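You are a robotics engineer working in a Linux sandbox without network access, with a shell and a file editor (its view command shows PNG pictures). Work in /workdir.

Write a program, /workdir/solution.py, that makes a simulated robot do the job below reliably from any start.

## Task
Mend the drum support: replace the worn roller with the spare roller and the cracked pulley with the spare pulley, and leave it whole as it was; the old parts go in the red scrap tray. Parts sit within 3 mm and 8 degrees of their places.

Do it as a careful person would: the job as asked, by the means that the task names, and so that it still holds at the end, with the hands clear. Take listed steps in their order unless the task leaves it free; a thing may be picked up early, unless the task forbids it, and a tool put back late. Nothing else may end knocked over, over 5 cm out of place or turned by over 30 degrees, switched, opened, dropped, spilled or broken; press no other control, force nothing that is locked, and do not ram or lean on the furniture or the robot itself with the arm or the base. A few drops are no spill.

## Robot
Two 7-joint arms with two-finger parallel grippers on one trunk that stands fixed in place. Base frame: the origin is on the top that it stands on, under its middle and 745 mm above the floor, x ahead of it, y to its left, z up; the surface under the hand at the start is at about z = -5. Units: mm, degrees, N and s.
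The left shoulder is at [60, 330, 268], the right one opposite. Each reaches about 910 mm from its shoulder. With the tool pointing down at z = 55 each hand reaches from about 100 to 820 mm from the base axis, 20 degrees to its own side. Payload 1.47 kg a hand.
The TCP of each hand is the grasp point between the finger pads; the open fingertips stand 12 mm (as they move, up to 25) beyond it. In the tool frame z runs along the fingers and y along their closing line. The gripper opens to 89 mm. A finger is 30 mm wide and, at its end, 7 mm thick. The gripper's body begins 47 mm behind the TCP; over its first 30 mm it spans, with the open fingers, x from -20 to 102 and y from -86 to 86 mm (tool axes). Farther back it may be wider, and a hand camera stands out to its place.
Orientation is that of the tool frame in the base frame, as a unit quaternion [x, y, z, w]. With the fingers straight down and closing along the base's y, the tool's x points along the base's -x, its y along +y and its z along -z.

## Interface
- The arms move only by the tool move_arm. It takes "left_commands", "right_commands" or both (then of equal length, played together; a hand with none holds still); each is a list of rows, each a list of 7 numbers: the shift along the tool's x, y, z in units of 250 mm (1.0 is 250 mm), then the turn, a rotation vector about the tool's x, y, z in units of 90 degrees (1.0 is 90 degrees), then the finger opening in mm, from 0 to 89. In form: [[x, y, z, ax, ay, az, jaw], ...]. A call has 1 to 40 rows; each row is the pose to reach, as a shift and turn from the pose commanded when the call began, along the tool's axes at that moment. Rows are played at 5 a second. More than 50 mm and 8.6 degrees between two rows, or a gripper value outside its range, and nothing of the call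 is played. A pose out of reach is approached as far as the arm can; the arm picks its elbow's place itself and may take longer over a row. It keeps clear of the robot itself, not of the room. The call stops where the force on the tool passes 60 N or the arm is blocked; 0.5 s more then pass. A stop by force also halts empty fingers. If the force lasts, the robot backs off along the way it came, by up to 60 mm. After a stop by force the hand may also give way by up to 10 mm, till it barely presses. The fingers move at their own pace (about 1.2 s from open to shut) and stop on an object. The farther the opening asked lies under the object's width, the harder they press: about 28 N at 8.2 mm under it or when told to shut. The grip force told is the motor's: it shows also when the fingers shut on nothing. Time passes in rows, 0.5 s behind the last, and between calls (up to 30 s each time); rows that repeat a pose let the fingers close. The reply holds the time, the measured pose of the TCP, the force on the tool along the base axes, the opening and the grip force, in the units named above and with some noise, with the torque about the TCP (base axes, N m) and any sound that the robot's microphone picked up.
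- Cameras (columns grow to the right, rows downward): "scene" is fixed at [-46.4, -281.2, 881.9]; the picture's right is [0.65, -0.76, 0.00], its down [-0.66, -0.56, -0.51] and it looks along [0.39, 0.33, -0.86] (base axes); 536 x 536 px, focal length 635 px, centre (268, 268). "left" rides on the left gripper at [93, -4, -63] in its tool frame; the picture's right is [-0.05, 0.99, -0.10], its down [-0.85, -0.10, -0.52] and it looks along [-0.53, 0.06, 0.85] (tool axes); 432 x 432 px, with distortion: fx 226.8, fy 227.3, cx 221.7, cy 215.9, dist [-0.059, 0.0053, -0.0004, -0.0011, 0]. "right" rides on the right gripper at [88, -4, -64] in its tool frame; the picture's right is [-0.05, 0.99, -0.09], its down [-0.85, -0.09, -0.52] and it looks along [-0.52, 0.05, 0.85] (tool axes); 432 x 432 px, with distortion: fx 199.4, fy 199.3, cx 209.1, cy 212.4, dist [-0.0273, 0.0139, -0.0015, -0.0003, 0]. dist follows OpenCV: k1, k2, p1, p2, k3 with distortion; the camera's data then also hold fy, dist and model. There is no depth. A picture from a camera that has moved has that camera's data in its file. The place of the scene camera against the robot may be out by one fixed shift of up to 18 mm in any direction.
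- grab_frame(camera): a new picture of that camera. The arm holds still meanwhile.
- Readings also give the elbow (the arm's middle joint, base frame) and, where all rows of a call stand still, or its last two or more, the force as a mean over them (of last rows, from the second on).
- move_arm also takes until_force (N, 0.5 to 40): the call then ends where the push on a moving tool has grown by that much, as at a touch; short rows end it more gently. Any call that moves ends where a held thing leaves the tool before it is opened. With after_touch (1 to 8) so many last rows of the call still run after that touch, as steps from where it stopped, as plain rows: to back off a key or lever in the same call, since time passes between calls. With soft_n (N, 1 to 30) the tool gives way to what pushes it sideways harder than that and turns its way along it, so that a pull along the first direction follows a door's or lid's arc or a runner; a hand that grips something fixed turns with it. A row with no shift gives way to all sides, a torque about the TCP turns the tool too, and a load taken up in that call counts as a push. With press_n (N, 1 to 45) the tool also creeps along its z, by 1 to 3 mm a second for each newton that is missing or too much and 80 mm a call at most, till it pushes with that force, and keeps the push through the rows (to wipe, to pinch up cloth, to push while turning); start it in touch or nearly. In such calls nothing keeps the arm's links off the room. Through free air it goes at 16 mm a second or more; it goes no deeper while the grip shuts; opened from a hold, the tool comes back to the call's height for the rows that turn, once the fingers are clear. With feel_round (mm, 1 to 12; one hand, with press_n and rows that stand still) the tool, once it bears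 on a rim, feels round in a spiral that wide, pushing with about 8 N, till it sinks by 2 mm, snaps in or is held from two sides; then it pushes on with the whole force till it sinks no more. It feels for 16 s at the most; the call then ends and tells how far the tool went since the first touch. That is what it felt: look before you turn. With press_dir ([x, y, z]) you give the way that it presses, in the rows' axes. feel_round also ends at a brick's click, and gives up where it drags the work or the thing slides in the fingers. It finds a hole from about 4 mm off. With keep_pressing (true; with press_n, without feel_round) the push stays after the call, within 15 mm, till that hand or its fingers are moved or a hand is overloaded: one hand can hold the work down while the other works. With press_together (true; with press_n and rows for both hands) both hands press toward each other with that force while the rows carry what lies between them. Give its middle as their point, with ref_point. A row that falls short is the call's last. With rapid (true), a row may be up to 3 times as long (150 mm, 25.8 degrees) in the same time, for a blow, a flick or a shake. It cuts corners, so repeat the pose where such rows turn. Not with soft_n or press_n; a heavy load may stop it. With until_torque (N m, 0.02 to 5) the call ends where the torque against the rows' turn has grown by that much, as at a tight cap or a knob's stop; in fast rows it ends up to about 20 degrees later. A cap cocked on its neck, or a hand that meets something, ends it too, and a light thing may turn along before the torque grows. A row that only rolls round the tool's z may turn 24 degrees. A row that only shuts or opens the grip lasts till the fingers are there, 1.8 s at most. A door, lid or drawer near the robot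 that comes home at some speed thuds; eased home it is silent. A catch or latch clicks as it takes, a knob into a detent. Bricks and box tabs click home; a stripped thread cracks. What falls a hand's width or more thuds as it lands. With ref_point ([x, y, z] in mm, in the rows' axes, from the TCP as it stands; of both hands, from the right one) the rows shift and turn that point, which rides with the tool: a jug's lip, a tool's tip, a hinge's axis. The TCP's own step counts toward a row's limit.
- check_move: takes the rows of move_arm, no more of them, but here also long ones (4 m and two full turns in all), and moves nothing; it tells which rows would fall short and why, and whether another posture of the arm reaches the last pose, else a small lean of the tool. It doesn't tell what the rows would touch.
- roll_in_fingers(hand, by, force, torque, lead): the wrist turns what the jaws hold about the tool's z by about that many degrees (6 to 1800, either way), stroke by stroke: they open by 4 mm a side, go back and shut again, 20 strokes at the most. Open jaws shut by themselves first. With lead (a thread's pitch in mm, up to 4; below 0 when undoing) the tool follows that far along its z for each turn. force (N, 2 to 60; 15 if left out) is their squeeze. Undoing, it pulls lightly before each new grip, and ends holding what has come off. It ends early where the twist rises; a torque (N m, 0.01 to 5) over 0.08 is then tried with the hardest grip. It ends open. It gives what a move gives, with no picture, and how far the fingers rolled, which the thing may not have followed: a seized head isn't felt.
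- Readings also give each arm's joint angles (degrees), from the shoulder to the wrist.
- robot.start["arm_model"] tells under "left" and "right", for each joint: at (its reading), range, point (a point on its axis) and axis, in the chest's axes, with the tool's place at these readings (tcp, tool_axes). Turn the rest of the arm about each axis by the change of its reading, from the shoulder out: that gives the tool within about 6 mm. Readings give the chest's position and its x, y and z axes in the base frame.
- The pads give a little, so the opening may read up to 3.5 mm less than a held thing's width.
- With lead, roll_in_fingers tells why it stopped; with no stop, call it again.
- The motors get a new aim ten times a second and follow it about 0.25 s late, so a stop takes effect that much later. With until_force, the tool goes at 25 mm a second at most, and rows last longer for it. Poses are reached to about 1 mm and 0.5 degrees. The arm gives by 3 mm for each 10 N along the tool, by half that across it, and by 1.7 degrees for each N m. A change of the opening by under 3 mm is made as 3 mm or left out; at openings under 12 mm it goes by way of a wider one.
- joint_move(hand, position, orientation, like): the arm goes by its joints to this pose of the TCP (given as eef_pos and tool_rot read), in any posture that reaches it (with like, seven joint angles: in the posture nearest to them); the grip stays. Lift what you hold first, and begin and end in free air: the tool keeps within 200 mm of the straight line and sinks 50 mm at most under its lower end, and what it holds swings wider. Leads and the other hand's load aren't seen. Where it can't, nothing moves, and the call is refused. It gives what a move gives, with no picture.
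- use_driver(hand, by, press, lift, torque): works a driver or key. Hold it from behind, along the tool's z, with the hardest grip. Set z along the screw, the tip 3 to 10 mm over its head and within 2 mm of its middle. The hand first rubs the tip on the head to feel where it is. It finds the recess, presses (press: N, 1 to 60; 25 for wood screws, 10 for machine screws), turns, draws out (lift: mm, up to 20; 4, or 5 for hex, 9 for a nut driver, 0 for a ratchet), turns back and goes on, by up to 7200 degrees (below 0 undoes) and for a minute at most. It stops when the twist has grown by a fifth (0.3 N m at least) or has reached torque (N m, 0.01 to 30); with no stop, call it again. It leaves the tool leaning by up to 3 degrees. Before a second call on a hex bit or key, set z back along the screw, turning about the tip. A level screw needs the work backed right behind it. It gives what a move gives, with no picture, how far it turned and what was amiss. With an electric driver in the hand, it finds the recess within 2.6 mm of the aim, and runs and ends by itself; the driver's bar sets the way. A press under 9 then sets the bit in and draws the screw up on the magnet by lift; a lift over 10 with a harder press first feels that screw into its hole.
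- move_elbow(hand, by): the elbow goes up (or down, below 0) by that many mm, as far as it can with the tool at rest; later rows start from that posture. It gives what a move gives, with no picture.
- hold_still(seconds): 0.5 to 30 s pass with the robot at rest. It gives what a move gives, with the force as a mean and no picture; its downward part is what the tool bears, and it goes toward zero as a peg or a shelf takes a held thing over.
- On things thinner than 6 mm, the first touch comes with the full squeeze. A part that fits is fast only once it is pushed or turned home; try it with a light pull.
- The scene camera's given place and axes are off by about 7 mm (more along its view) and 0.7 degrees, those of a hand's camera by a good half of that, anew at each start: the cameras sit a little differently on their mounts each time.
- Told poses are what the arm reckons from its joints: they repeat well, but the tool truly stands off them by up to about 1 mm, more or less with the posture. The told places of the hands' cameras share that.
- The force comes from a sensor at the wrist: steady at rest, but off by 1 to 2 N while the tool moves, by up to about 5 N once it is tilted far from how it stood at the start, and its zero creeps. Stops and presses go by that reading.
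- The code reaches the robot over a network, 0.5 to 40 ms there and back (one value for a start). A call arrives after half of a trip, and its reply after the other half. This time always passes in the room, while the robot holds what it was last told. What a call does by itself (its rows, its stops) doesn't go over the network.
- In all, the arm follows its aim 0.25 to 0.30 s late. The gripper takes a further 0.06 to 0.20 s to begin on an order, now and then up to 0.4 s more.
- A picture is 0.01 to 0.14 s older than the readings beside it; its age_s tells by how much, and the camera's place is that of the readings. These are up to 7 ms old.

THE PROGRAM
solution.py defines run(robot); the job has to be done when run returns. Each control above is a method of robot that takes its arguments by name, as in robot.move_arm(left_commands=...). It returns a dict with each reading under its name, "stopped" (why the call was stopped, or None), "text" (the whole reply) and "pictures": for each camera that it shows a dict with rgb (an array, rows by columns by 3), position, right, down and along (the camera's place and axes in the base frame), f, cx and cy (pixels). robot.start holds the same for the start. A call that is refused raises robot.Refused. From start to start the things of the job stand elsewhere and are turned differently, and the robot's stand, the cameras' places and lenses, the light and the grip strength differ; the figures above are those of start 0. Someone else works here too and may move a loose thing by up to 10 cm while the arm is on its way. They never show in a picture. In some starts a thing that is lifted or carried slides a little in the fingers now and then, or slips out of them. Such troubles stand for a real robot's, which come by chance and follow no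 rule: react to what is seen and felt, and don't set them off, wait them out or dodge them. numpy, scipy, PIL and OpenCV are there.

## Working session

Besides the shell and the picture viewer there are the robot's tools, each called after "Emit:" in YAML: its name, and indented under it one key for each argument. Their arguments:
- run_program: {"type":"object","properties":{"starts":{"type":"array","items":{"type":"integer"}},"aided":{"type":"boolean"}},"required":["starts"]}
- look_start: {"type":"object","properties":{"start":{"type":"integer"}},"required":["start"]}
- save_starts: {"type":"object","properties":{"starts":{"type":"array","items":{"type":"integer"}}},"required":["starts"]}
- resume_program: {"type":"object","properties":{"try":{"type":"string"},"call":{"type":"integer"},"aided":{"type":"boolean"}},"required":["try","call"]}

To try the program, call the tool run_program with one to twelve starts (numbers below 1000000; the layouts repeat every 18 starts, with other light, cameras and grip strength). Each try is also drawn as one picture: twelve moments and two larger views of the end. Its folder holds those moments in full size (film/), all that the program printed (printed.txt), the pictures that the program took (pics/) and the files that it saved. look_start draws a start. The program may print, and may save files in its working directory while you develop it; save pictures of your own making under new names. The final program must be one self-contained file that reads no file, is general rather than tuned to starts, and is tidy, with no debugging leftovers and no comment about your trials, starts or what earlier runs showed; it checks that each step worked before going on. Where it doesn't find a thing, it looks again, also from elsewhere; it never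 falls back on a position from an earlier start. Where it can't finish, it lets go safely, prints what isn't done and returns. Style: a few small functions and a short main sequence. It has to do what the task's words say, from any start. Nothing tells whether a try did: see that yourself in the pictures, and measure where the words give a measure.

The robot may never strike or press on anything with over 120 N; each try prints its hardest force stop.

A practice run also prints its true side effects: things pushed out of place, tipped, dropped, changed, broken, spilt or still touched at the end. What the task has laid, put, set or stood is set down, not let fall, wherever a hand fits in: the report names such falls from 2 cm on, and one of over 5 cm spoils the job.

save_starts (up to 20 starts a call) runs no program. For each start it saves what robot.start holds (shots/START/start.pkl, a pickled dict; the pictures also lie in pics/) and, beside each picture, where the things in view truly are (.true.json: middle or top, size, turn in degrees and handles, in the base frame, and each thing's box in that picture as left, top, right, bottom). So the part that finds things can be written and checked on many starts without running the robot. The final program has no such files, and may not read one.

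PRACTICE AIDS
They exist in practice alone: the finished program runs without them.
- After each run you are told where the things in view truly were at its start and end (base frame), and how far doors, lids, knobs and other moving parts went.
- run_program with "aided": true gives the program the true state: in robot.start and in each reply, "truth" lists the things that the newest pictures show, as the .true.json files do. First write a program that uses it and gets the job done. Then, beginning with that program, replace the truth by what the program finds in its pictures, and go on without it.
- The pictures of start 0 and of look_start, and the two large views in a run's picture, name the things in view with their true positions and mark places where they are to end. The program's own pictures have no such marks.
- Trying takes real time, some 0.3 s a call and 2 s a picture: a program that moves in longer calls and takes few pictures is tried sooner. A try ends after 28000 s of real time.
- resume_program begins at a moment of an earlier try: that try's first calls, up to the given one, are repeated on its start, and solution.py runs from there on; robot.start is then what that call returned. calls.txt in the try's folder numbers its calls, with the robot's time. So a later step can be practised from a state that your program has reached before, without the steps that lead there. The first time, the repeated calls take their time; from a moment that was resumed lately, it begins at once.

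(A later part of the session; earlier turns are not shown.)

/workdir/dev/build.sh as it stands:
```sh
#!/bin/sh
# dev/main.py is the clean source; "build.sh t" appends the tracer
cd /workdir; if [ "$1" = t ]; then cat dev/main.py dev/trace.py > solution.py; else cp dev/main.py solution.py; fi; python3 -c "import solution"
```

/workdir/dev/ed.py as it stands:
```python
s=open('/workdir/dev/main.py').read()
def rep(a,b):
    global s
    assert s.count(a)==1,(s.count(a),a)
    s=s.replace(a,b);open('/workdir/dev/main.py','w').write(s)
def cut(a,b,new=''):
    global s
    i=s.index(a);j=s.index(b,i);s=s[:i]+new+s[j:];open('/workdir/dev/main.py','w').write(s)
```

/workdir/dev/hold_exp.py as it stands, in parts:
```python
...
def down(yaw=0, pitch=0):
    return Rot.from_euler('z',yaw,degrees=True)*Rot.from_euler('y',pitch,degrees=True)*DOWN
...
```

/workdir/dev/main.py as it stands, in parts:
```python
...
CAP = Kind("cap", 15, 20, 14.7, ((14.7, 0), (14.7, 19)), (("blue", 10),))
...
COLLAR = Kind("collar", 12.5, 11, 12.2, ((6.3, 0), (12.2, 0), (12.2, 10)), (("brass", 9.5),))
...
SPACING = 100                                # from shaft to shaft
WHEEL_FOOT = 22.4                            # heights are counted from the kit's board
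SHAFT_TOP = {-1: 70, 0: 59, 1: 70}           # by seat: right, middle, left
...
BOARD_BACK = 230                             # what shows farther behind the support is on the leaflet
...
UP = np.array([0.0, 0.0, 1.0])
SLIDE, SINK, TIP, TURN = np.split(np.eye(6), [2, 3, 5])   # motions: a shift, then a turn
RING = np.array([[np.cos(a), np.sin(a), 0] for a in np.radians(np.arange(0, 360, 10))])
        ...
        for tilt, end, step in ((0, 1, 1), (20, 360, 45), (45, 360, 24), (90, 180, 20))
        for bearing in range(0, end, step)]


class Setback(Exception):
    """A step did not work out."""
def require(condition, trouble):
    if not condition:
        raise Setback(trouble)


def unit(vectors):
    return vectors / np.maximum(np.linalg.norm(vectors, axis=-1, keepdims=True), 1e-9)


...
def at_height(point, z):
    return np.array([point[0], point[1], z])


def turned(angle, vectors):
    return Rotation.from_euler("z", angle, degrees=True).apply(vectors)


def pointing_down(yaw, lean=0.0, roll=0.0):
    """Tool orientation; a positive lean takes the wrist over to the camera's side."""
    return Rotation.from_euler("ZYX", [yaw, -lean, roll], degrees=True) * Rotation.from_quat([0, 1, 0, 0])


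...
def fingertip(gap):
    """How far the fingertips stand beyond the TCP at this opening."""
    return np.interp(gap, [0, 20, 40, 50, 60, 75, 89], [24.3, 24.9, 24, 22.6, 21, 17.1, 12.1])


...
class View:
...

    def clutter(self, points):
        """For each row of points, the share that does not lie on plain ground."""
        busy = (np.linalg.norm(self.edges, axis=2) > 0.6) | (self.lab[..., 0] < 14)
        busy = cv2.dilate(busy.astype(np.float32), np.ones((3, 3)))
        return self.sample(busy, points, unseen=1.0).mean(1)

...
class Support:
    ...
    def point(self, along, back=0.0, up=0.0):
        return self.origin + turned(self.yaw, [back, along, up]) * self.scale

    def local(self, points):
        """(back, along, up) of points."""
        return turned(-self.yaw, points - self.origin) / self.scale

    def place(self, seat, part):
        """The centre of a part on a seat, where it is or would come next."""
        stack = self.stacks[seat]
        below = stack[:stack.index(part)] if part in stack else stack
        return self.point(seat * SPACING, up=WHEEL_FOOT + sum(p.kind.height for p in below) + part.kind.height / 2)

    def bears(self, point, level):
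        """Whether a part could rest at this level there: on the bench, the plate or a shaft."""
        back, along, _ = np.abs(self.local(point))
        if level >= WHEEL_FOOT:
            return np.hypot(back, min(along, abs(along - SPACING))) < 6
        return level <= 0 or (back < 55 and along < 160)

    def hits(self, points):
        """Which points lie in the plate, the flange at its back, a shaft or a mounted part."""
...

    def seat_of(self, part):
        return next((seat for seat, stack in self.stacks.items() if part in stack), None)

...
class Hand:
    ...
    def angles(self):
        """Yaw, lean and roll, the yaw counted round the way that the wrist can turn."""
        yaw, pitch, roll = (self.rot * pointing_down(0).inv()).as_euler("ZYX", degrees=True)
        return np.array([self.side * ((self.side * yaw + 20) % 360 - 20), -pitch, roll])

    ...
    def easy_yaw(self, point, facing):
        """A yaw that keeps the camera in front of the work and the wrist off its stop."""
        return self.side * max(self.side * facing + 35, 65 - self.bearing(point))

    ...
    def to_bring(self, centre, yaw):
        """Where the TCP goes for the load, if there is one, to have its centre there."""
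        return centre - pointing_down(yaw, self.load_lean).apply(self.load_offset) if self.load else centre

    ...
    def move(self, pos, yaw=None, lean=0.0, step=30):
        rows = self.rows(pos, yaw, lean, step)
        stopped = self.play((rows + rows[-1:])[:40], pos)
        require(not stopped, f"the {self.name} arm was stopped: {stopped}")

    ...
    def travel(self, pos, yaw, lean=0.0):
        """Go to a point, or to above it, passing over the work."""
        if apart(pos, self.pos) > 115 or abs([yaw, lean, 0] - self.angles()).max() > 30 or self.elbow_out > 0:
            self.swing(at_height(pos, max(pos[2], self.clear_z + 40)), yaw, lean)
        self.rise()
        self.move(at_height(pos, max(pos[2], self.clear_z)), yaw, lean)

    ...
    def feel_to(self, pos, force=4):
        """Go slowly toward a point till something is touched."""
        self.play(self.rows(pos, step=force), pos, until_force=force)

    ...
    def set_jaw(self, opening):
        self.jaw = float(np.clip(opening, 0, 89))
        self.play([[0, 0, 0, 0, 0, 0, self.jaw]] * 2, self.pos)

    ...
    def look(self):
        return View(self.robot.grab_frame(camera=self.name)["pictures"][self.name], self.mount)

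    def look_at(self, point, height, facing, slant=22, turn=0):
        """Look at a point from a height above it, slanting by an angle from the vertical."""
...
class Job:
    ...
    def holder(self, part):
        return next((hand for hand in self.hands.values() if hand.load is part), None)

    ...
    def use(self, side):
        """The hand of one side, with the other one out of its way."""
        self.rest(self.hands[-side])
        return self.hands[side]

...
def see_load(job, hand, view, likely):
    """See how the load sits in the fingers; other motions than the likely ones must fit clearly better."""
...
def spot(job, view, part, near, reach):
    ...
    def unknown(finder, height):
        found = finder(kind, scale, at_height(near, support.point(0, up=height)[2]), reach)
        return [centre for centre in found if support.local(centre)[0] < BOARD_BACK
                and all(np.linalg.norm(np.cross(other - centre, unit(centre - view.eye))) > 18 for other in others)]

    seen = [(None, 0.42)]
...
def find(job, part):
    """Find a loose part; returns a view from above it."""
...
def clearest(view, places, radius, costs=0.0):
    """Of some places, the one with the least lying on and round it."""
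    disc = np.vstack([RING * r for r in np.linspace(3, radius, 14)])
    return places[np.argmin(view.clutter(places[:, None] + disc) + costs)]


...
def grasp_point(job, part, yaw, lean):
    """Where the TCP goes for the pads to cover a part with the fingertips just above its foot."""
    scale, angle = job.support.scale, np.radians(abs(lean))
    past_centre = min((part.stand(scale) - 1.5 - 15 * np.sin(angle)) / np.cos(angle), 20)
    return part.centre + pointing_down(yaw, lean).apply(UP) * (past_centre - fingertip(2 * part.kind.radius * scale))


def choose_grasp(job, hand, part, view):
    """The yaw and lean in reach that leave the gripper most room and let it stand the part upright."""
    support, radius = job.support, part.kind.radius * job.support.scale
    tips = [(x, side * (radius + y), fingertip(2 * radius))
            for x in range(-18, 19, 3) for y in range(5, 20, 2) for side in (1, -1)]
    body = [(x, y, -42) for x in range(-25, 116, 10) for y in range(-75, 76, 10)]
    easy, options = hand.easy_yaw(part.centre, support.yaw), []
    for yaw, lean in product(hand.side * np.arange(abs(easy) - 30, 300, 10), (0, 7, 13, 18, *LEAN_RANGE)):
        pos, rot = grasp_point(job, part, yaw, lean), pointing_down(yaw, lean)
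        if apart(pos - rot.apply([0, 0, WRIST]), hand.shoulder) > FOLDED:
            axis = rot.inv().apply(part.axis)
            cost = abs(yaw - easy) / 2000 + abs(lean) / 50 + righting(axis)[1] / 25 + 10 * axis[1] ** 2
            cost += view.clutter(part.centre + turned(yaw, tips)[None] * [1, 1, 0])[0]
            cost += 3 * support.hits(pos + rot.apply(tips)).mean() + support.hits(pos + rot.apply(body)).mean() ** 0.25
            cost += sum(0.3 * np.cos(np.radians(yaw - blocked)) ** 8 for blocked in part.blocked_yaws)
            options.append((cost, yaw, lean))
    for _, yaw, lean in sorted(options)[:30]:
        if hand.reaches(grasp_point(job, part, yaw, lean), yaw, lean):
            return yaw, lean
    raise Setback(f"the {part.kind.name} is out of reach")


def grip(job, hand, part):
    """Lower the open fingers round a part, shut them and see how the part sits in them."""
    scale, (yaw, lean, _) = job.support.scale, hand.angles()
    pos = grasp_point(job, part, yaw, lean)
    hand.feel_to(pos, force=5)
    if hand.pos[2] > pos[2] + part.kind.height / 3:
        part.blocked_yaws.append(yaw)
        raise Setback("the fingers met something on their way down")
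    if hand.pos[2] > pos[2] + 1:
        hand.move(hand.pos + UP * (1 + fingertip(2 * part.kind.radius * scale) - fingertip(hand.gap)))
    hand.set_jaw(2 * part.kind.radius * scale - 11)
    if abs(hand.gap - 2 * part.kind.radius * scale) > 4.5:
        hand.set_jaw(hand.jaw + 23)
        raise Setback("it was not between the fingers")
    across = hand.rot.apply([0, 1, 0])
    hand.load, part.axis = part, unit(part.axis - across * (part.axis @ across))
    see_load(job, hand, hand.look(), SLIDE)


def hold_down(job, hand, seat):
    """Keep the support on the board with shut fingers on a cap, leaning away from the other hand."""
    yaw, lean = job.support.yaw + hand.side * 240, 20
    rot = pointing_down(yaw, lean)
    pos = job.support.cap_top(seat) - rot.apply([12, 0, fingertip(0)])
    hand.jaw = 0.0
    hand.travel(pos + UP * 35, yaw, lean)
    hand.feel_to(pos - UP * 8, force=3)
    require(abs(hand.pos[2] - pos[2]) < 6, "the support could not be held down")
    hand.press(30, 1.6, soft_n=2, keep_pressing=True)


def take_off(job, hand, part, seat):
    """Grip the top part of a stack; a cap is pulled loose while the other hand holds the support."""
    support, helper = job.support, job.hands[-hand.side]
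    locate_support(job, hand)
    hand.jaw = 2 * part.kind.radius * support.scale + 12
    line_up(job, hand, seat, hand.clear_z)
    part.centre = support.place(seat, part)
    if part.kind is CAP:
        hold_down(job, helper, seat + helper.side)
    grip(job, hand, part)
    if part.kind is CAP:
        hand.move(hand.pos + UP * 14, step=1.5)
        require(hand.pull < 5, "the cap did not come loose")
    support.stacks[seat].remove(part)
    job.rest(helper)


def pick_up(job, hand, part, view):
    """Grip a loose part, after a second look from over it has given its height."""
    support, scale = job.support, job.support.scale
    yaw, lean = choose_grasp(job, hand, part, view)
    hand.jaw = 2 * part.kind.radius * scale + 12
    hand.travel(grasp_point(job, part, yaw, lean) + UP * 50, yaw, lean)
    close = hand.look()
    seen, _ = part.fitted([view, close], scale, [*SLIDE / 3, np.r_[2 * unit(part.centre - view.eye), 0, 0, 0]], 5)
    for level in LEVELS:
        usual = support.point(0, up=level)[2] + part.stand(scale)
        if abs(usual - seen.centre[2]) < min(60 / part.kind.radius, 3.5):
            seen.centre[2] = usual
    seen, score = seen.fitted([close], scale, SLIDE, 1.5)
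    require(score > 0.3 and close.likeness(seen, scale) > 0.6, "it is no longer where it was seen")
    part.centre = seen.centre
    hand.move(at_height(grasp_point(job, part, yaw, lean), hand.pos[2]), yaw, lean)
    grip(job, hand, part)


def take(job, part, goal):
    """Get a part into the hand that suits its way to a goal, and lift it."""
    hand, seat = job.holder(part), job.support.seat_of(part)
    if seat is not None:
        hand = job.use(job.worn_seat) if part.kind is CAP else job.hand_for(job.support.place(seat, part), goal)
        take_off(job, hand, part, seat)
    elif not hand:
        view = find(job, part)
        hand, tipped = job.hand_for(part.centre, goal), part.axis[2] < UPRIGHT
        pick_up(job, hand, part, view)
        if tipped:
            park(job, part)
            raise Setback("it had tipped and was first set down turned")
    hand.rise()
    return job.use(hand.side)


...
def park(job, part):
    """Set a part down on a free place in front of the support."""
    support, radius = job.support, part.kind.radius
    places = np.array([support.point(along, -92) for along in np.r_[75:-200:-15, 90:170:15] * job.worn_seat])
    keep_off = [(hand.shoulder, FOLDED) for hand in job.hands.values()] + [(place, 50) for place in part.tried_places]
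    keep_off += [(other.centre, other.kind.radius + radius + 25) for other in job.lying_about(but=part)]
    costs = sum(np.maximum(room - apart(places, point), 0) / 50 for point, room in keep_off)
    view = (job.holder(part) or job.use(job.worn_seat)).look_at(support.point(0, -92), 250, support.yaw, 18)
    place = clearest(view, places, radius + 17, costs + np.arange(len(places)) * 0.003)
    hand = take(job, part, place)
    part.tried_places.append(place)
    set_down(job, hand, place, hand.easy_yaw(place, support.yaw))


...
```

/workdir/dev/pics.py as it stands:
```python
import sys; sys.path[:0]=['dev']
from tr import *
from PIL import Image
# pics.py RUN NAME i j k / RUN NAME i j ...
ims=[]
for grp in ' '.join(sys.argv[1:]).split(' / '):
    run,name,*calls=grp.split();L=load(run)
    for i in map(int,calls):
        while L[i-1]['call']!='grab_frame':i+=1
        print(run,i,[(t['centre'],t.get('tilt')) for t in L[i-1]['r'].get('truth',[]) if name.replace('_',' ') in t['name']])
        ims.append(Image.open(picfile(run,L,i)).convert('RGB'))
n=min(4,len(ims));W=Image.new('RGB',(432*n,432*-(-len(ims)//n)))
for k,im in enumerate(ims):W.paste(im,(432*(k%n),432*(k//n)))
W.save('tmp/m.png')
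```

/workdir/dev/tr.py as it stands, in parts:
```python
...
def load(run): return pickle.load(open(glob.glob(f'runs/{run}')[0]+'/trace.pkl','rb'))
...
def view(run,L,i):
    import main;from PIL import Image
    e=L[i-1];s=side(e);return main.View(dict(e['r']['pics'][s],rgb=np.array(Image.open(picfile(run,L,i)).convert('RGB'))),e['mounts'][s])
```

View /workdir/tmp/m.png

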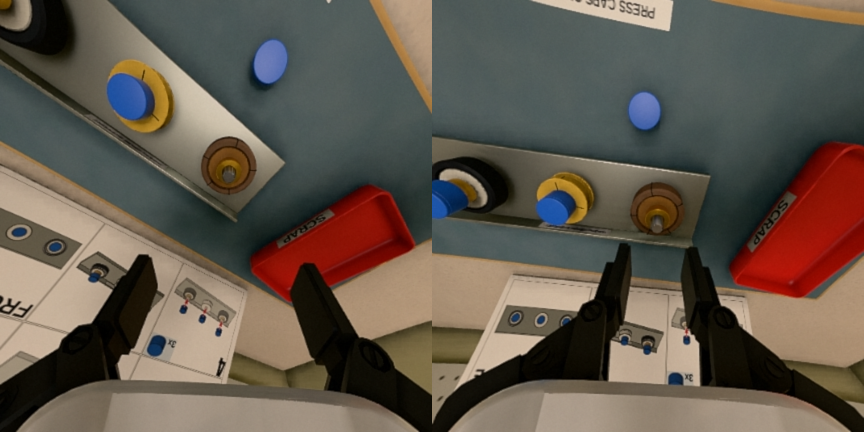

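```bash
cd /workdir/dev && python3 - <<'E'
from ed import *
rep('''    def clutter(self, points):''','''    def offset(self, a, b):
        """Distance between two points across the line of sight."""
        return np.linalg.norm(np.cross(b - a, unit(a - self.eye)))

    def clutter(self, points):''')
rep('''        return [centre for centre in found if support.local(centre)[0] < BOARD_BACK
                and all(np.linalg.norm(np.cross(other - centre, unit(centre - view.eye))) > 18 for other in others)]
''','''        return [centre for centre in found
                if support.local(centre)[0] < BOARD_BACK and all(view.offset(centre, other) > 18 for other in others)]
''')
rep('''        view = find(job, part)
        hand, tipped''','''        view = find(job, part)
        for seat, stack in job.support.stacks.items():
            if view.offset(part.centre, job.support.place(seat, part)) < 7:
                stack.append(part)
                raise Setback("it had slid down a shaft")
        hand, tipped''')
rep('''    part.centre = support.place(seat, part)
    if part.kind is CAP:
        hold_down''','''    part.centre, part.axis = support.place(seat, part), UP
    if part.kind is CAP:
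        hold_down''')
rep('''        """Whether a part could rest at this level there: on the bench, the plate or a shaft."""
        back, along, _ = np.abs(self.local(point))
        if level >= WHEEL_FOOT:
            return np.hypot(back, min(along, abs(along - SPACING))) < 6
''','''        """Whether a part could rest at this level there: on the bench, the plate, a wheel or a shaft."""
        back, along, _ = np.abs(self.local(point))
        if level >= WHEEL_FOOT:
            return np.hypot(back, min(along, abs(along - SPACING))) < (30 if level == WHEEL_TOP else 6)
''')
rep('''WHEEL_FOOT = 22.4                            # heights''','''WHEEL_FOOT, WHEEL_TOP = 22.4, 44.4           # heights''')
E
cd .. && sh dev/build.sh t
```

```text
(no output)
```

Emit:
run_program:
  starts: [30,40]
  aided: true

```text
start 30: the program ran to its end; ended at 518 s after 377 calls; force stops 0; side effects: none; picture: runs/021_start30/film.png
truly, at the start (base frame, mm): spare roller middle [288.0, -221.0, 19.0], turned -68.0 degrees; support roller middle [337.0, -80.0, 40.0], turned -92.0 degrees; spare pulley middle [321.0, -319.0, 19.0], turned 92.0 degrees; thrust collar middle [342.0, 109.0, 55.0], turned -92.0 degrees; thrust collar middle [337.0, -80.0, 55.0], turned -92.0 degrees; retaining cap middle [342.0, 109.0, 70.0], turned -92.0 degrees; retaining cap middle [337.0, -80.0, 70.0], turned -92.0 degrees; retaining cap middle [340.0, 14.0, 60.0], turned -92.0 degrees; worn roller middle [342.0, 109.0, 40.0], turned -92.0 degrees; cracked pulley middle [340.0, 14.0, 40.0], turned -92.0 degrees; scrap top [365.0, 304.0, 12.0], turned -11.0 degrees; drum support middle [345.0, 14.0, 42.0], turned -92.0 degrees; leaflet middle [617.0, 83.0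, 133.0], turned -90.0 degrees; roller kit board middle [332.0, 15.0, 10.0], turned -92.0 degrees; red scrap tray middle [365.0, 304.0, 23.0], turned -11.0 degrees
truly, at the end (base frame, mm): spare roller middle [342.0, 108.0, 40.0], turned -84.0 degrees; support roller middle [337.0, -81.0, 40.0], turned -91.0 degrees; spare pulley middle [340.0, 13.0, 40.0], turned 89.0 degrees; thrust collar middle [337.0, -81.0, 55.0], turned -91.0 degrees; retaining cap middle [342.0, 108.0, 70.0], turned -92.0 degrees; retaining cap middle [337.0, -81.0, 70.0], turned -91.0 degrees; retaining cap middle [340.0, 14.0, 60.0], turned -92.0 degrees; worn roller middle [326.0, 311.0, 23.0], turned -1.0 degrees; cracked pulley middle [403.0, 296.0, 23.0], turned -1.0 degrees; scrap top [365.0, 304.0, 12.0], turned -11.0 degrees; red scrap tray middle [365.0, 304.0, 23.0], turned -11.0 degrees; leaflet middle [617.0, 83.0, 133.0], turned -90.0 degrees; drum support middle [345.0, 13.0, 42.0], turned -91.0 degrees; roller kit board middle [332.0, 15.0, 10.0], turned -92.0 degrees; hose seal box middle [616.0, -577.0, 34.0], turned -147.0 degrees
Setback in the step 'fit the spare roller': it slipped out of the fingers.
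Setback in the step 'fit the spare roller': it slipped out of the fingers.
Setback in the step 'fit the spare pulley': it slipped out of the fingers.
The drum support is mended.

start 40: the program ran to its end; ended at 485 s after 335 calls; force stops 0; side effects: none; picture: runs/021_start40/film.png
truly, at the start (base frame, mm): spare roller middle [363.0, -332.0, 11.0], turned -74.0 degrees; support roller middle [295.0, -157.0, 32.0], turned -95.0 degrees; spare pulley middle [248.0, -409.0, 11.0], turned -23.0 degrees; thrust collar middle [295.0, -157.0, 47.0], turned -95.0 degrees; retaining cap middle [310.0, 29.0, 62.0], turned -95.0 degrees; retaining cap middle [295.0, -157.0, 62.0], turned -95.0 degrees; retaining cap middle [303.0, -64.0, 52.0], turned -95.0 degrees; worn roller middle [310.0, 29.0, 32.0], turned -95.0 degrees; cracked pulley middle [303.0, -64.0, 32.0], turned -95.0 degrees; scrap top [358.0, 212.0, 5.0], turned 82.0 degrees; leaflet middle [586.0, -135.0, 125.0], turned -91.0 degrees; drum support middle [308.0, -64.0, 34.0], turned -95.0 degrees; roller kit board middle [307.0, -64.0, 2.0], turned -95.0 degrees; red scrap tray middle [358.0, 212.0, 15.0], turned 82.0 degrees
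truly, at the end (base frame, mm): spare roller middle [311.0, 28.0, 32.0], turned -79.0 degrees; support roller middle [296.0, -157.0, 32.0], turned -95.0 degrees; spare pulley middle [303.0, -65.0, 32.0], turned 175.0 degrees; retaining cap middle [310.0, 29.0, 62.0], turned -66.0 degrees; retaining cap middle [296.0, -157.0, 62.0], turned -95.0 degrees; retaining cap middle [303.0, -64.0, 52.0], turned -81.0 degrees; worn roller middle [362.0, 252.0, 15.0], turned 1.0 degrees; cracked pulley middle [353.0, 172.0, 15.0], turned -88.0 degrees; scrap top [358.0, 212.0, 5.0], turned 82.0 degrees; red scrap tray middle [358.0, 212.0, 15.0], turned 82.0 degrees; drum support middle [309.0, -65.0, 34.0], turned -95.0 degrees; leaflet middle [586.0, -135.0, 125.0], turned -91.0 degrees; roller kit board middle [307.0, -64.0, 2.0], turned -95.0 degrees; hose seal box middle [610.0, -624.0, 26.0], turned -74.0 degrees
The drum support is mended.
```

```bash
cd /workdir && python3 dev/tr.py 021 && cat > dev/x_inject.py <<'E'


# PRACTICE ONLY: drop each carried part once to exercise the recovery
_take, _dropped, _rng = take, set(), []
MODE = MODE_HERE
def take(job, part, goal):
    import inspect as _i
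    hand = _take(job, part, goal); S = job.support
    if not _rng: _rng.append(np.random.default_rng(int(S.origin[0] * 100)))
    rng = _rng[0]
    caller = _i.stack(0)[1].function
    if caller == 'park' or part in _dropped or not MODE(part): return hand
    _dropped.add(part)
    lean = MODE(part)(rng)
    p = at_height(S.point(hand.side * rng.uniform(-60, 150) - 100 * (part in job.spares and lean < 0),
                          rng.uniform(-90, -70) if lean else rng.uniform(-70, 40)), hand.clear_z + 10)
    yaw = S.yaw + hand.side * rng.uniform(40, 80)
    hand.travel(p + UP * 40, yaw)
    hand.move(p - UP * (lean < 0) * 15, yaw, lean)
    hand.load = None; hand.set_jaw(hand.gap + 15)
    hand.move(at_height(hand.pos, hand.clear_z + 40), yaw)
    r = job.robot.grab_frame(camera='scene')
    key = {'cap': 'cap', 'collar': 'collar', 'sound roller': 'spare roller', 'sound pulley': 'spare pulley'}.get(part.kind.name, part.kind.name)
    T = [(S.local(np.array(t['centre'])).round().tolist(), t.get('tilt')) for t in r['truth'] if key in t['name'] and not (part.kind in (CAP, COLLAR) and t['centre'][2] > S.origin[2] + 40)]
    raise Setback(f"DROP {lean} {T}")
E
cat > dev/inj.sh <<'E'
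#!/bin/sh
cd /workdir; (cat dev/main.py; sed "s/MODE_HERE/$1/" dev/x_inject.py; cat dev/trace.py) > solution.py; python3 -c "import solution"
E
sh dev/inj.sh "lambda part: part.kind is CAP and (lambda rng: -62)"
```

```text
021_start30 cpu24 elb 361/-334 j6 24/23 j7 141/160 feel[179] slide[331, 363] heard pop pop snap26 snap26 side 3@69
    145 mount>take>rise>move ['stopped in row 9 (right hand): the held thing left the tool; the commanded pose is now the']
    157 mount>take>rise>move ['stopped in row 9 (right hand): the held thing left the tool; the commanded pose is now the']
    252 read>locate_support>look_at>travel>swing ['stopped (right hand): the held thing left the tool; the commanded pose is now the measured']
021_start40 cpu25 elb 348/-334 j6 22/21 j7 136/159 feel[150, 281] slide[292, 321] heard pop pop snap38 snap38 side 2@319
```

Emit:
run_program:
  starts: [30,27]
  aided: true

```text
start 30: the program ran to its end; ended at 717 s after 515 calls; force stops 0; side effects: none; picture: runs/022_start30/film.png
truly, at the start (base frame, mm): spare roller middle [288.0, -221.0, 19.0], turned -68.0 degrees; support roller middle [337.0, -80.0, 40.0], turned -92.0 degrees; spare pulley middle [321.0, -319.0, 19.0], turned 92.0 degrees; thrust collar middle [342.0, 109.0, 55.0], turned -92.0 degrees; thrust collar middle [337.0, -80.0, 55.0], turned -92.0 degrees; retaining cap middle [342.0, 109.0, 70.0], turned -92.0 degrees; retaining cap middle [337.0, -80.0, 70.0], turned -92.0 degrees; retaining cap middle [340.0, 14.0, 60.0], turned -92.0 degrees; worn roller middle [342.0, 109.0, 40.0], turned -92.0 degrees; cracked pulley middle [340.0, 14.0, 40.0], turned -92.0 degrees; scrap top [365.0, 304.0, 12.0], turned -11.0 degrees; drum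 support middle [345.0, 14.0, 42.0], turned -92.0 degrees; leaflet middle [617.0, 83.0, 133.0], turned -90.0 degrees; roller kit board middle [332.0, 15.0, 10.0], turned -92.0 degrees; red scrap tray middle [365.0, 304.0, 23.0], turned -11.0 degrees
truly, at the end (base frame, mm): spare roller middle [343.0, 109.0, 40.0], turned -95.0 degrees; support roller middle [337.0, -80.0, 40.0], turned -91.0 degrees; spare pulley middle [340.0, 14.0, 40.0], turned 137.0 degrees; thrust collar middle [337.0, -80.0, 55.0], turned -91.0 degrees; retaining cap middle [342.0, 109.0, 70.0], turned -160.0 degrees; retaining cap middle [337.0, -80.0, 70.0], turned -91.0 degrees; retaining cap middle [340.0, 14.0, 60.0], turned -149.0 degrees; worn roller middle [326.0, 312.0, 23.0], turned -1.0 degrees; cracked pulley middle [403.0, 295.0, 23.0], turned -5.0 degrees; scrap top [365.0, 304.0, 12.0], turned -11.0 degrees; red scrap tray middle [365.0, 304.0, 23.0], turned -11.0 degrees; leaflet middle [617.0, 83.0, 133.0], turned -90.0 degrees; drum support middle [346.0, 14.0, 42.0], turned -91.0 degrees; roller kit board middle [332.0, 15.0, 10.0], turned -92.0 degrees; hose seal box middle [616.0, -577.0, 34.0], turned -147.0 degrees
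Setback in the step 'put the collar back': it was not between the fingers.
Setback in the step 'put the roller's cap back': DROP -62 [([-75.0, 132.0, 10.0], 180), ([-92.0, -44.0, 10.0], 0)].
Setback in the step 'put the roller's cap back': it had tipped and was first set down turned.
Setback in the step 'put the roller's cap back': something is in the way of setting it down.
Setback in the step 'put the roller's cap back': something is in the way of setting it down.
Setback in the step 'put the pulley's cap back': DROP -62 [([-69.0, 15.0, 10.0], 180)].
Setback in the step 'put the pulley's cap back': it had tipped and was first set down turned.
Setback in the step 'put the pulley's cap back': something is in the way of setting it down.
Setback in the step 'put the pulley's cap back': something is in the way of setting it down.
The drum support is mended.

start 27: the program ran to its end; ended at 531 s after 372 calls; force stops 0; side effects: none; picture: runs/022_start27/film.png
truly, at the start (base frame, mm): spare roller middle [443.0, -208.0, 19.0], turned 69.0 degrees; support roller middle [391.0, -83.0, 39.0], turned -81.0 degrees; spare pulley middle [513.0, -316.0, 19.0], turned -148.0 degrees; thrust collar middle [362.0, 104.0, 55.0], turned -81.0 degrees; thrust collar middle [391.0, -83.0, 55.0], turned -81.0 degrees; retaining cap middle [362.0, 104.0, 70.0], turned -81.0 degrees; retaining cap middle [391.0, -83.0, 70.0], turned -81.0 degrees; retaining cap middle [376.0, 11.0, 60.0], turned -81.0 degrees; worn roller middle [362.0, 104.0, 39.0], turned -81.0 degrees; cracked pulley middle [376.0, 11.0, 39.0], turned -81.0 degrees; scrap top [331.0, 298.0, 12.0], turned 175.0 degrees; leaflet middle [659.0, 189.0, 132.0], turned -81.0 degrees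; drum support middle [382.0, 12.0, 41.0], turned -81.0 degrees; red scrap tray middle [331.0, 298.0, 23.0], turned 175.0 degrees; roller kit board middle [380.0, 11.0, 10.0], turned -81.0 degrees
truly, at the end (base frame, mm): spare roller middle [362.0, 104.0, 39.0], turned -161.0 degrees; support roller middle [391.0, -83.0, 39.0], turned -81.0 degrees; spare pulley middle [376.0, 11.0, 39.0], turned -140.0 degrees; thrust collar middle [362.0, 104.0, 55.0], turned -78.0 degrees; thrust collar middle [391.0, -83.0, 55.0], turned -81.0 degrees; retaining cap middle [310.0, 165.0, 22.0], turned -44.0 degrees; retaining cap middle [391.0, -83.0, 70.0], turned -81.0 degrees; retaining cap middle [298.0, -43.0, 18.0], turned -81.0 degrees; worn roller middle [368.0, 296.0, 22.0], turned 2.0 degrees; cracked pulley middle [294.0, 301.0, 22.0], turned 5.0 degrees; scrap top [331.0, 298.0, 12.0], turned 175.0 degrees; red scrap tray middle [331.0, 298.0, 23.0], turned 175.0 degrees; leaflet middle [659.0, 189.0, 132.0], turned -81.0 degrees; drum support middle [382.0, 12.0, 41.0], turned -81.0 degrees; roller kit board middle [380.0, 11.0, 10.0], turned -81.0 degrees; hose seal box middle [779.0, -469.0, 33.0], turned -62.0 degrees
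Setback in the step 'put the collar back': it was not between the fingers.
Setback in the step 'put the roller's cap back': DROP -62 [([-45.0, 174.0, 15.0], 90), ([-91.0, -43.0, 10.0], 0)].
Setback in the step 'put the roller's cap back': the fingers met something on their way down.
Setback in the step 'put the roller's cap back': the fingers met something on their way down.
Setback in the step 'put the roller's cap back': the fingers met something on their way down.
Setback in the step 'put the roller's cap back': the fingers met something on their way down.
Setback in the step 'put the roller's cap back': the fingers met something on their way down.
Setback in the step 'put the roller's cap back': the fingers met something on their way down.
Setback in the step 'put the roller's cap back': the fingers met something on their way down.
Not done: put the roller's cap back; put the pulley's cap back; check that both old parts lie in the tray.
```

```bash
cd /workdir && cat > dev/where.py <<'E'
import sys; sys.path[:0]=['dev']
from tr import *
L=load(sys.argv[1]);last=None;out=[]
for i,e in enumerate(L):
    w=[x for x in e['where'].split('>') if x in ('take_off','pick_up','set_down','thread','press_home','find','inspect','find_tray','survey','park')]
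    w=w[-1] if w else last
    if w!=last and i>=int(sys.argv[2]): out.append(f'{i+1}:{w}')
    last=w
print(' '.join(out))
E
python3 dev/where.py 022_start27 250; python3 dev/where.py 022_start30 250
```

```text
253:find 257:pick_up 267:thread 280:find 283:pick_up 296:find 301:inspect 303:pick_up 309:find 311:inspect 313:pick_up 319:find 321:inspect 323:pick_up 329:find 331:inspect 333:pick_up 339:find 341:inspect 343:pick_up 349:find 351:inspect 353:pick_up 359:find 361:inspect 363:pick_up
254:pick_up 264:thread 277:find 279:pick_up 295:find 299:pick_up 306:park 309:set_down 314:find 318:inspect 321:pick_up 330:park 333:set_down 338:park 342:set_down 347:park 351:set_down 356:find 360:pick_up 368:thread 381:press_home 388:find 392:pick_up 405:find 409:pick_up 418:park 422:set_down 428:find 432:inspect 435:pick_up 444:park 447:set_down 452:park 456:set_down 461:park 465:set_down 471:find 475:pick_up 483:thread 496:press_home 503:find 507:find_tray 509:find 511:find_tray
```

```bash
cd /workdir && python3 dev/tr.py 022_start27 243 263 | cut -c1-110; python3 dev/tr.py 022_start27 303 330 'pick_up' | cut -c1-130; python3 dev/pics.py 022_start27 collar 247 256 / 022_start27 cap 300 302 305 310
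```

```text
243 travel>move l [317.7  39.3 155.6] F [0.  0.  0.7] g 88.8  
244 search>look_at>look l [376.2  10.5   8.3] 9.08 
245 pick_up>choose_grasp>reaches l [376.2  10.5   8.3] 9.08 ['every row is in reach']
246 travel>move l [288.5  11.1 119.2] F [-0.3 -0.2  1. ] g 35.3  
247 take>pick_up>look l [376.2  10.5   8.3] 9.08 
248 pick_up>move l [289.6  10.5 119.5] F [-0.5 -0.3  0.7] g 35.3  
249 grip>feel_to l [289.4  11.6  34.5] F [-0.2 -0.4  0.7] g 35.3 {'until_force': 5} 
250 grip>set_jaw l [289.4  11.5  34.5] F [ 0.1 -0.3  0.7] g 11.9  
251 grip>set_jaw l [289.4  11.5  34.5] F [-0.2 -0.1  0.8] g 35.3  
252 rise>move l [289.2  11.1 120. ] F [-0.2 -0.5  0.5] g 35.3  
253 travel>move l [318.6  38.8 155.7] F [-0.5 -0.2  0.9] g 88.8  
254 search>look_at>look l [376.2  10.5   8.3] 9.08 
255 travel>move l [271.5  61.4 149.9] F [ 0.1 -0.2  0.7] g 88.8  
256 find>look_at>look l [376.2  10.5   8.3] 9.08 
257 pick_up>choose_grasp>reaches l [376.2  10.5   8.3] 9.08 ['every row is in reach']
258 rise>move l [271.8  61.3 160. ] F [-0.2 -0.6  0.7] g 35.6  
259 travel>swing l [242.1  33.6 159.3] F [-0.1 -0.5  0.4] g 35.6  
260 travel>move l [242.2  33.5 119.3] F [-0.4 -0.3  0.9] g 35.6  
261 take>pick_up>look l [376.2  10.5   8.3] 9.08 
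262 pick_up>move l [242.2  33.6 119.2] F [-0.4 -0.3  1.1] g 35.6  
263 grip>feel_to l [241.4  34.2  35.1] F [-0.5 -0.2  0.8] g 35.6 {'until_force': 5} 
303 pick_up>choose_grasp>reaches l [376.5  11.2   8.3] 9.24 ['every row is in reach']
304 travel>move l [304.6 160.4 119.9] F [-1.2 -0.5  1.1] g 39.9  
305 take>pick_up>look l [376.5  11.2   8.3] 9.24 
306 pick_up>move l [304.8 160.7 119.8] F [-0.9 -0.1  1.2] g 39.9  
307 grip>feel_to l [305.4 160.1  49.4] F [-1.8 -0.1  3. ] g 39.9 {'until_force': 5} 
313 pick_up>choose_grasp>reaches l [376.5  11.2   8.3] 9.24 ['every row is in reach']
314 travel>move l [305.  159.9 119.5] F [-0.8 -0.1  0.9] g 39.9  
315 take>pick_up>look l [376.5  11.2   8.3] 9.24 
316 pick_up>move l [305.1 159.9 119.5] F [-1.  -0.3  1. ] g 39.9  
317 grip>feel_to l [305.3 159.1  49.3] F [-1.9  0.   2.7] g 39.6 {'until_force': 5} 
323 pick_up>choose_grasp>reaches l [376.5  11.2   8.3] 9.24 ['every row is in reach']
324 travel>move l [306.4 159.3 119.6] F [-1.  -0.1  1.1] g 40.9  
325 take>pick_up>look l [376.5  11.2   8.3] 9.24 
326 pick_up>move l [306.3 159.3 119.6] F [-0.9  0.1  0.9] g 40.9  
327 grip>feel_to l [306.7 158.9  49.6] F [-1.4 -0.5  2.2] g 40.9 {'until_force': 5} 
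022_start27 247 [([289.0, 11.0, 13.0], 0), ([391.0, -83.0, 55.0], 0)]
022_start27 256 [([242.0, 34.0, 13.0], 0), ([391.0, -83.0, 55.0], 0)]
022_start27 300 [([308.0, 166.0, 22.0], 90), ([391.0, -83.0, 70.0], 0), ([298.0, -43.0, 18.0], 0)]
022_start27 302 [([308.0, 166.0, 22.0], 90), ([391.0, -83.0, 70.0], 0), ([298.0, -43.0, 18.0], 0)]
022_start27 305 [([308.0, 166.0, 22.0], 90), ([391.0, -83.0, 70.0], 0), ([298.0, -43.0, 18.0], 0)]
022_start27 310 [([309.0, 165.0, 22.0], 90), ([391.0, -83.0, 70.0], 0), ([298.0, -43.0, 18.0], 0)]
```

View /workdir/tmp/m.png

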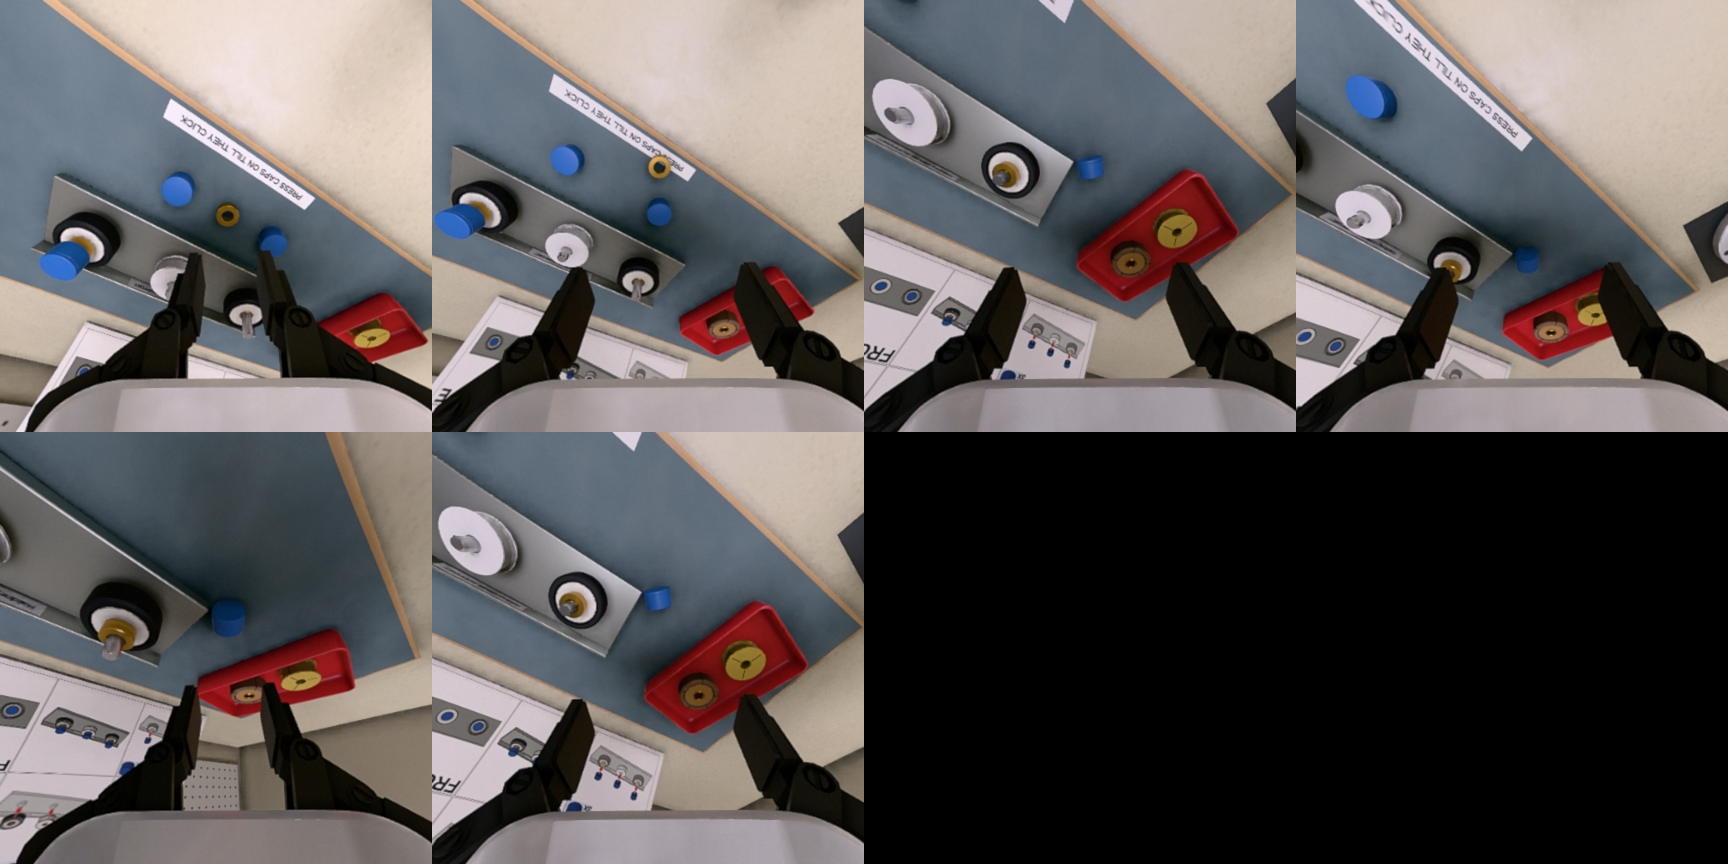

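```bash
cd /workdir && cat > /tmp/e.py <<'E'
import sys; sys.path.insert(0,'dev')
from tr import *
from main import *
np.set_printoptions(precision=3)
L=load('022_start27')
for i in (306,307,316,317,326,327,336,337,346,347,356,357):
    r=L[i-1]['r'];R=Rotation.from_quat(r['left_tool_rot']);print(i,R.inv().apply(r['left_moment']),R.inv().apply(r['left_force']))
print(L[306]['r']['text'][:400])
np.set_printoptions(precision=1)
L=load('022_start30')
for i in list(range(299,356)):
    e=L[i-1];r=e['r']
    if e['call']=='grab_frame': print(i,e['where'][-22:],[(t['centre'],t.get('tilt')) for t in r['truth'] if 'cap' in t['name'] and t.get('tilt')])
    elif 'feel_to' in e['where']:
        R=Rotation.from_quat(r['left_tool_rot']);print(i,e['where'][-22:],r['left_eef_pos'],(R*pointing_down(0).inv()).as_euler('ZYX',degrees=True),r['left_force'],e['loads'])
E
python3 /tmp/e.py
```

```text
306 [ 0.095 -0.001  0.002] [ 0.072  0.666 -1.346]
307 [ 0.114 -0.012  0.004] [-0.174  1.39  -3.207]
316 [ 0.105 -0.042  0.008] [ 0.352  0.638 -1.249]
317 [0.148 0.057 0.021] [-0.087  1.526 -2.926]
326 [ 0.119 -0.004  0.002] [ 0.048  0.787 -1.004]
327 [0.141 0.006 0.004] [ 0.239  0.839 -2.508]
336 [ 0.125 -0.018  0.01 ] [ 0.184  0.892 -1.175]
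337 [0.165 0.031 0.014] [-0.021  1.378 -2.506]
346 [0.096 0.035 0.001] [-0.273  0.624 -1.413]
347 [0.096 0.035 0.001] [-0.776  1.366 -2.941]
356 [ 0.108 -0.022  0.018] [ 0.191  0.627 -1.507]
357 [0.145 0.027 0.012] [-0.305  1.747 -3.368]
clock: 444.7
left_eef_pos: [305.4, 160.1, 49.4]
left_tool_rot: [-0.444, 0.872, 0.093, 0.185]
left_force: [-1.8, -0.1, 3.0]
left_moment: [-0.05, -0.09, -0.05]
left_finger_gap: 39.9
left_gripper_force: 0.0
left_joint angles: [-24.9, -26.2, 80.1, 161.1, 5.5, 30.9, -78.5]
left_elbow: [-28.0, 232.0, 534.9]
right_eef_pos: [468.7, -270.3, 239.9]
right_tool_rot: [0.475, 0.88, 0.0, 0.0]
right_force: [0.2, 
301 take>take>pick_up>look [([272.0, 141.0, 18.0], 180)]
303 e>pick_up>grip>feel_to [262.6, 136.6, 38.4] [ 23.5 -24.3  -0.2] [0.1, -0.1, -0.6] {}
305 take>pick_up>grip>look [([272.0, 141.0, 18.0], 180)]
308 take>park>look_at>look [([260.0, 22.0, 172.0], 156)]
311 >park>set_down>feel_to [266.2, 36.9, 44.6] [32.9 41.6 -0.1] [-0.1, -1.7, -0.2] {'left': ('cap', array([-0.9,  3.2, 22.9]), np.float64(-42.0))}
317 nd>search>look_at>look [([261.0, 31.0, 23.0], 90)]
320 d>inspect>look_at>look [([261.0, 31.0, 23.0], 90)]
325 take>take>pick_up>look [([261.0, 31.0, 23.0], 90)]
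327 e>pick_up>grip>feel_to [255.5, 28.0, 38.5] [ 33.1 -23.8   0.2] [0.6, -0.5, -0.2] {}
329 take>pick_up>grip>look [([261.0, 32.0, 22.0], 90)]
332 take>park>look_at>look [([259.0, 21.0, 178.0], 66)]
335 >park>set_down>feel_to [258.5, -75.9, 52.3] [33.1 42.1  0.1] [0.2, -0.3, -0.8] {'left': ('cap', array([-1.4,  0.1, 17.8]), np.float64(-42.0))}
336 ake>park>set_down>look [([248.0, -82.0, 39.0], 24)]
341 ount>park>look_at>look [([259.0, 22.0, 178.0], 66)]
344 >park>set_down>feel_to [255.8, -132.8, 55.3] [32.9 41.7 -0.2] [0.1, -0.7, 0.3] {'left': ('cap', array([-1.2,  0.1, 17.7]), np.float64(-42.0))}
345 unt>park>set_down>look [([246.0, -139.0, 42.0], 24)]
350 ount>park>look_at>look [([259.0, 22.0, 178.0], 66)]
353 >park>set_down>feel_to [265.4, 150.7, 37.3] [32.8 41.9 -0.5] [0.6, -0.8, 0.2] {'left': ('cap', array([-1. ,  0.1, 17.4]), np.float64(-42.0))}
```

```bash
cd /workdir && cat > /tmp/e.py <<'E'
import sys; sys.path.insert(0,'dev')
from tr import *
L=load('022_start30')
for i in (311,335,344,353,449,458,467):
    r=L[i-1]['r'];print(i,[l for l in r['text'].split('\n') if not l.startswith(('left_','right_','chest','clock','head'))],r['left_joint angles'],r['left_elbow'])
E
python3 /tmp/e.py; python3 dev/tr.py 022 | cut -c1-200
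```

```text
311 ["left joints allow a turn about the tool's z of: [20.0, -330.0]", "stopped in row 21 (left hand): the force on the tool changed by as much as was asked; the commanded pose now lies on the row's line, as far along as the tool got"] [47.5, 13.6, -12.6, 139.1, 50.0, 58.7, -151.2] [149.1, 250.0, 541.1]
335 ["left joints allow a turn about the tool's z of: [110.0, -310.0]", "stopped in row 19 (left hand): the force on the tool changed by as much as was asked; the commanded pose now lies on the row's line, as far along as the tool got"] [10.6, 26.4, 38.6, 128.0, 37.0, 45.3, -129.4] [218.1, 267.0, 512.1]
344 ["left joints allow a turn about the tool's z of: [110.0, -310.0]", "stopped in row 18 (left hand): the force on the tool changed by as much as was asked; the commanded pose now lies on the row's line, as far along as the tool got"] [20.4, 31.0, 34.7, 119.6, 36.3, 44.4, -124.0] [226.1, 237.2, 496.8]
353 ["left joints allow a turn about the tool's z of: [20.0, -330.0]", "stopped in row 23 (left hand): the force on the tool changed by as much as was asked; the commanded pose now lies on the row's line, as far along as the tool got"] [6.3, 7.7, 12.0, 149.1, 36.5, 57.8, -157.9] [148.8, 309.1, 551.0]
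449 ["left joints allow a turn about the tool's z of: [110.0, -310.0]", "stopped in row 19 (left hand): the force on the tool changed by as much as was asked; the commanded pose now lies on the row's line, as far along as the tool got"] [11.3, 26.0, 38.0, 128.2, 37.5, 45.1, -129.7] [215.9, 266.1, 513.1]
458 ["left joints allow a turn about the tool's z of: [110.0, -310.0]", "stopped in row 18 (left hand): the force on the tool changed by as much as was asked; the commanded pose now lies on the row's line, as far along as the tool got"] [20.1, 31.2, 34.9, 119.4, 36.0, 44.5, -123.3] [227.0, 236.9, 495.7]
467 ["left joints allow a turn about the tool's z of: [20.0, -330.0]", "stopped in row 21 (left hand): the force on the tool changed by as much as was asked; the commanded pose now lies on the row's line, as far along as the tool got"] [12.0, 6.3, 8.6, 148.4, 37.8, 59.2, -155.7] [140.0, 305.2, 554.1]
022_start27 cpu35 elb 344/-335 j6 25/28 j7 155/145 feel[152] slide[] heard pop pop side 16@152
022_start30 cpu32 elb 412/-316 j6 24/25 j7 158/164 feel[] slide[386, 501] heard pop pop snap26 snap26 side 3@174
```

```bash
cd /workdir && cat > /tmp/e.py <<'E'
import sys; sys.path.insert(0,'dev')
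from tr import *
from main import *
L=load('022_start30')
for i in (311,335,344,353):
    r=L[i-1]['r'];R=Rotation.from_quat(r['left_tool_rot'])
    for c,rad in (((337,-80,79.5),14.2),((340,14,64),6),((342,109,74.5),6),((337,-80,50),27)):
        P=R.inv().apply(np.array(c)+RING*rad-r['left_eef_pos']);print(i,P[P[:,0].argmax()],end=' ')
    print()
E
python3 /tmp/e.py
```

```text
311 [  36.9 -135.9  -13.8] 311 [-19.7 -59.1 -43.3] 311 [-52.6  19.5 -86.6] 311 [  26.8 -135.2   16.7] 
335 [-18.3 -45.5 -53.3] 335 [-74.7  31.2 -83.4] 335 [-107.4  109.7 -127. ] 335 [-28.6 -44.8 -22.9] 
344 [-45.6   0.8 -73.1] 344 [-102.    77.6 -102.8] 344 [-134.8  156.1 -146.3] 344 [-55.7   1.5 -42.5] 
353 [  86.9 -231.8   23.4] 353 [  30.7 -155.1   -6.9] 353 [ -1.8 -76.7 -50.9] 353 [  76.7 -230.9   53.9] 
```

```bash
cd /workdir/dev && python3 - <<'E'
from ed import *
rep('''        for bearing in range(0, end, step)]
''','''        for bearing in range(0, end, step)]
BODY = [(x, y, z) for z, edge in ((-42, -25), (-68, -51))   # of the gripper, in the tool frame, with a margin
        for x in range(edge, 116, 10) for y in range(-75, 76, 10)]
''')
rep('''    def seat_of(self, part):''','''    def crowds(self, pos, rot):
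        """How badly the gripper's body would run into the support at a pose, from 0 to 1."""
        return self.hits(pos + rot.apply(BODY)).mean() ** 0.25

    def seat_of(self, part):''')
rep('''    body = [(x, y, -42) for x in range(-25, 116, 10) for y in range(-75, 76, 10)]
''','')
rep('''support.hits(pos + rot.apply(body)).mean() ** 0.25''','''support.crowds(pos, rot)''')
cut('def grip(job','def hold_down','''def lower_round(job, hand, part):
    """Lower the open fingers round a part; tells whether they got far enough down."""
    yaw, lean, _ = hand.angles()
    pos = grasp_point(job, part, yaw, lean)
    hand.feel_to(pos, force=5)
    short = hand.pos[2] - pos[2]
    if short > 1:
        hand.move(hand.pos + UP * (1 + fingertip(2 * part.kind.radius * job.support.scale) - fingertip(hand.gap)))
    return short < part.kind.height / 3


def grip(job, hand, part):
    """Shut the fingers on a part and see how it sits in them."""
    width = 2 * part.kind.radius * job.support.scale
    hand.set_jaw(width - 11)
    if abs(hand.gap - width) > 4.5:
        hand.set_jaw(width + 12)
        raise Setback("it was not between the fingers")
    across = hand.rot.apply([0, 1, 0])
    hand.load, part.axis = part, unit(part.axis - across * (part.axis @ across))
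    see_load(job, hand, hand.look(), SLIDE)


''')
rep('''        hold_down(job, helper, seat + helper.side)
''','''        hold_down(job, helper, seat + helper.side)
    require(lower_round(job, hand, part), "the fingers met something on their way down")
''')
rep('''yaw, lean), hand.pos[2]), yaw, lean)
    grip(job''','''yaw, lean), hand.pos[2]), yaw, lean)
    if not lower_round(job, hand, part):
        part.blocked_yaws.append(yaw)
        sides = part.centre + np.outer([1, -1], turned(yaw, [0, part.kind.radius + 12, 0]))
        hand.feel_to(hand.pos + UP * 2 + unit(clearest(view, sides, 12) - part.centre) * 22, force=3)
        raise Setback("the fingers met something beside it and nudged it away")
    grip(job''')
rep('''    view = (job.holder(part) or job.use(job.worn_seat)).look_at(support.point(0, -92), 250, support.yaw, 18)
''','''    hand = job.holder(part) or job.use(job.worn_seat)
    yaw = hand.easy_yaw(places[0], support.yaw)
    costs += [support.crowds(hand.to_bring(place + UP * 30, yaw), pointing_down(yaw, hand.load_lean))
              for place in places]
    view = hand.look_at(support.point(0, -92), 250, support.yaw, 18)
''')
E
cd .. && grep -n "costs += \[support" -B8 -A10 dev/main.py
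```

```text
940-    """Set a part down on a free place in front of the support."""
941-    support, radius = job.support, part.kind.radius
942-    places = np.array([support.point(along, -92) for along in np.r_[75:-200:-15, 90:170:15] * job.worn_seat])
943-    keep_off = [(hand.shoulder, FOLDED) for hand in job.hands.values()] + [(place, 50) for place in part.tried_places]
944-    keep_off += [(other.centre, other.kind.radius + radius + 25) for other in job.lying_about(but=part)]
945-    costs = sum(np.maximum(room - apart(places, point), 0) / 50 for point, room in keep_off)
946-    hand = job.holder(part) or job.use(job.worn_seat)
947-    yaw = hand.easy_yaw(places[0], support.yaw)
948:    costs += [support.crowds(hand.to_bring(place + UP * 30, yaw), pointing_down(yaw, hand.load_lean))
949-              for place in places]
950-    view = hand.look_at(support.point(0, -92), 250, support.yaw, 18)
951-    place = clearest(view, places, radius + 17, costs + np.arange(len(places)) * 0.003)
952-    hand = take(job, part, place)
953-    part.tried_places.append(place)
954-    set_down(job, hand, place, hand.easy_yaw(place, support.yaw))
955-
956-
957-def scrap(job, part):
958-    """Lay a part in the emptier half of the tray, the fingers across its diagonal."""
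```

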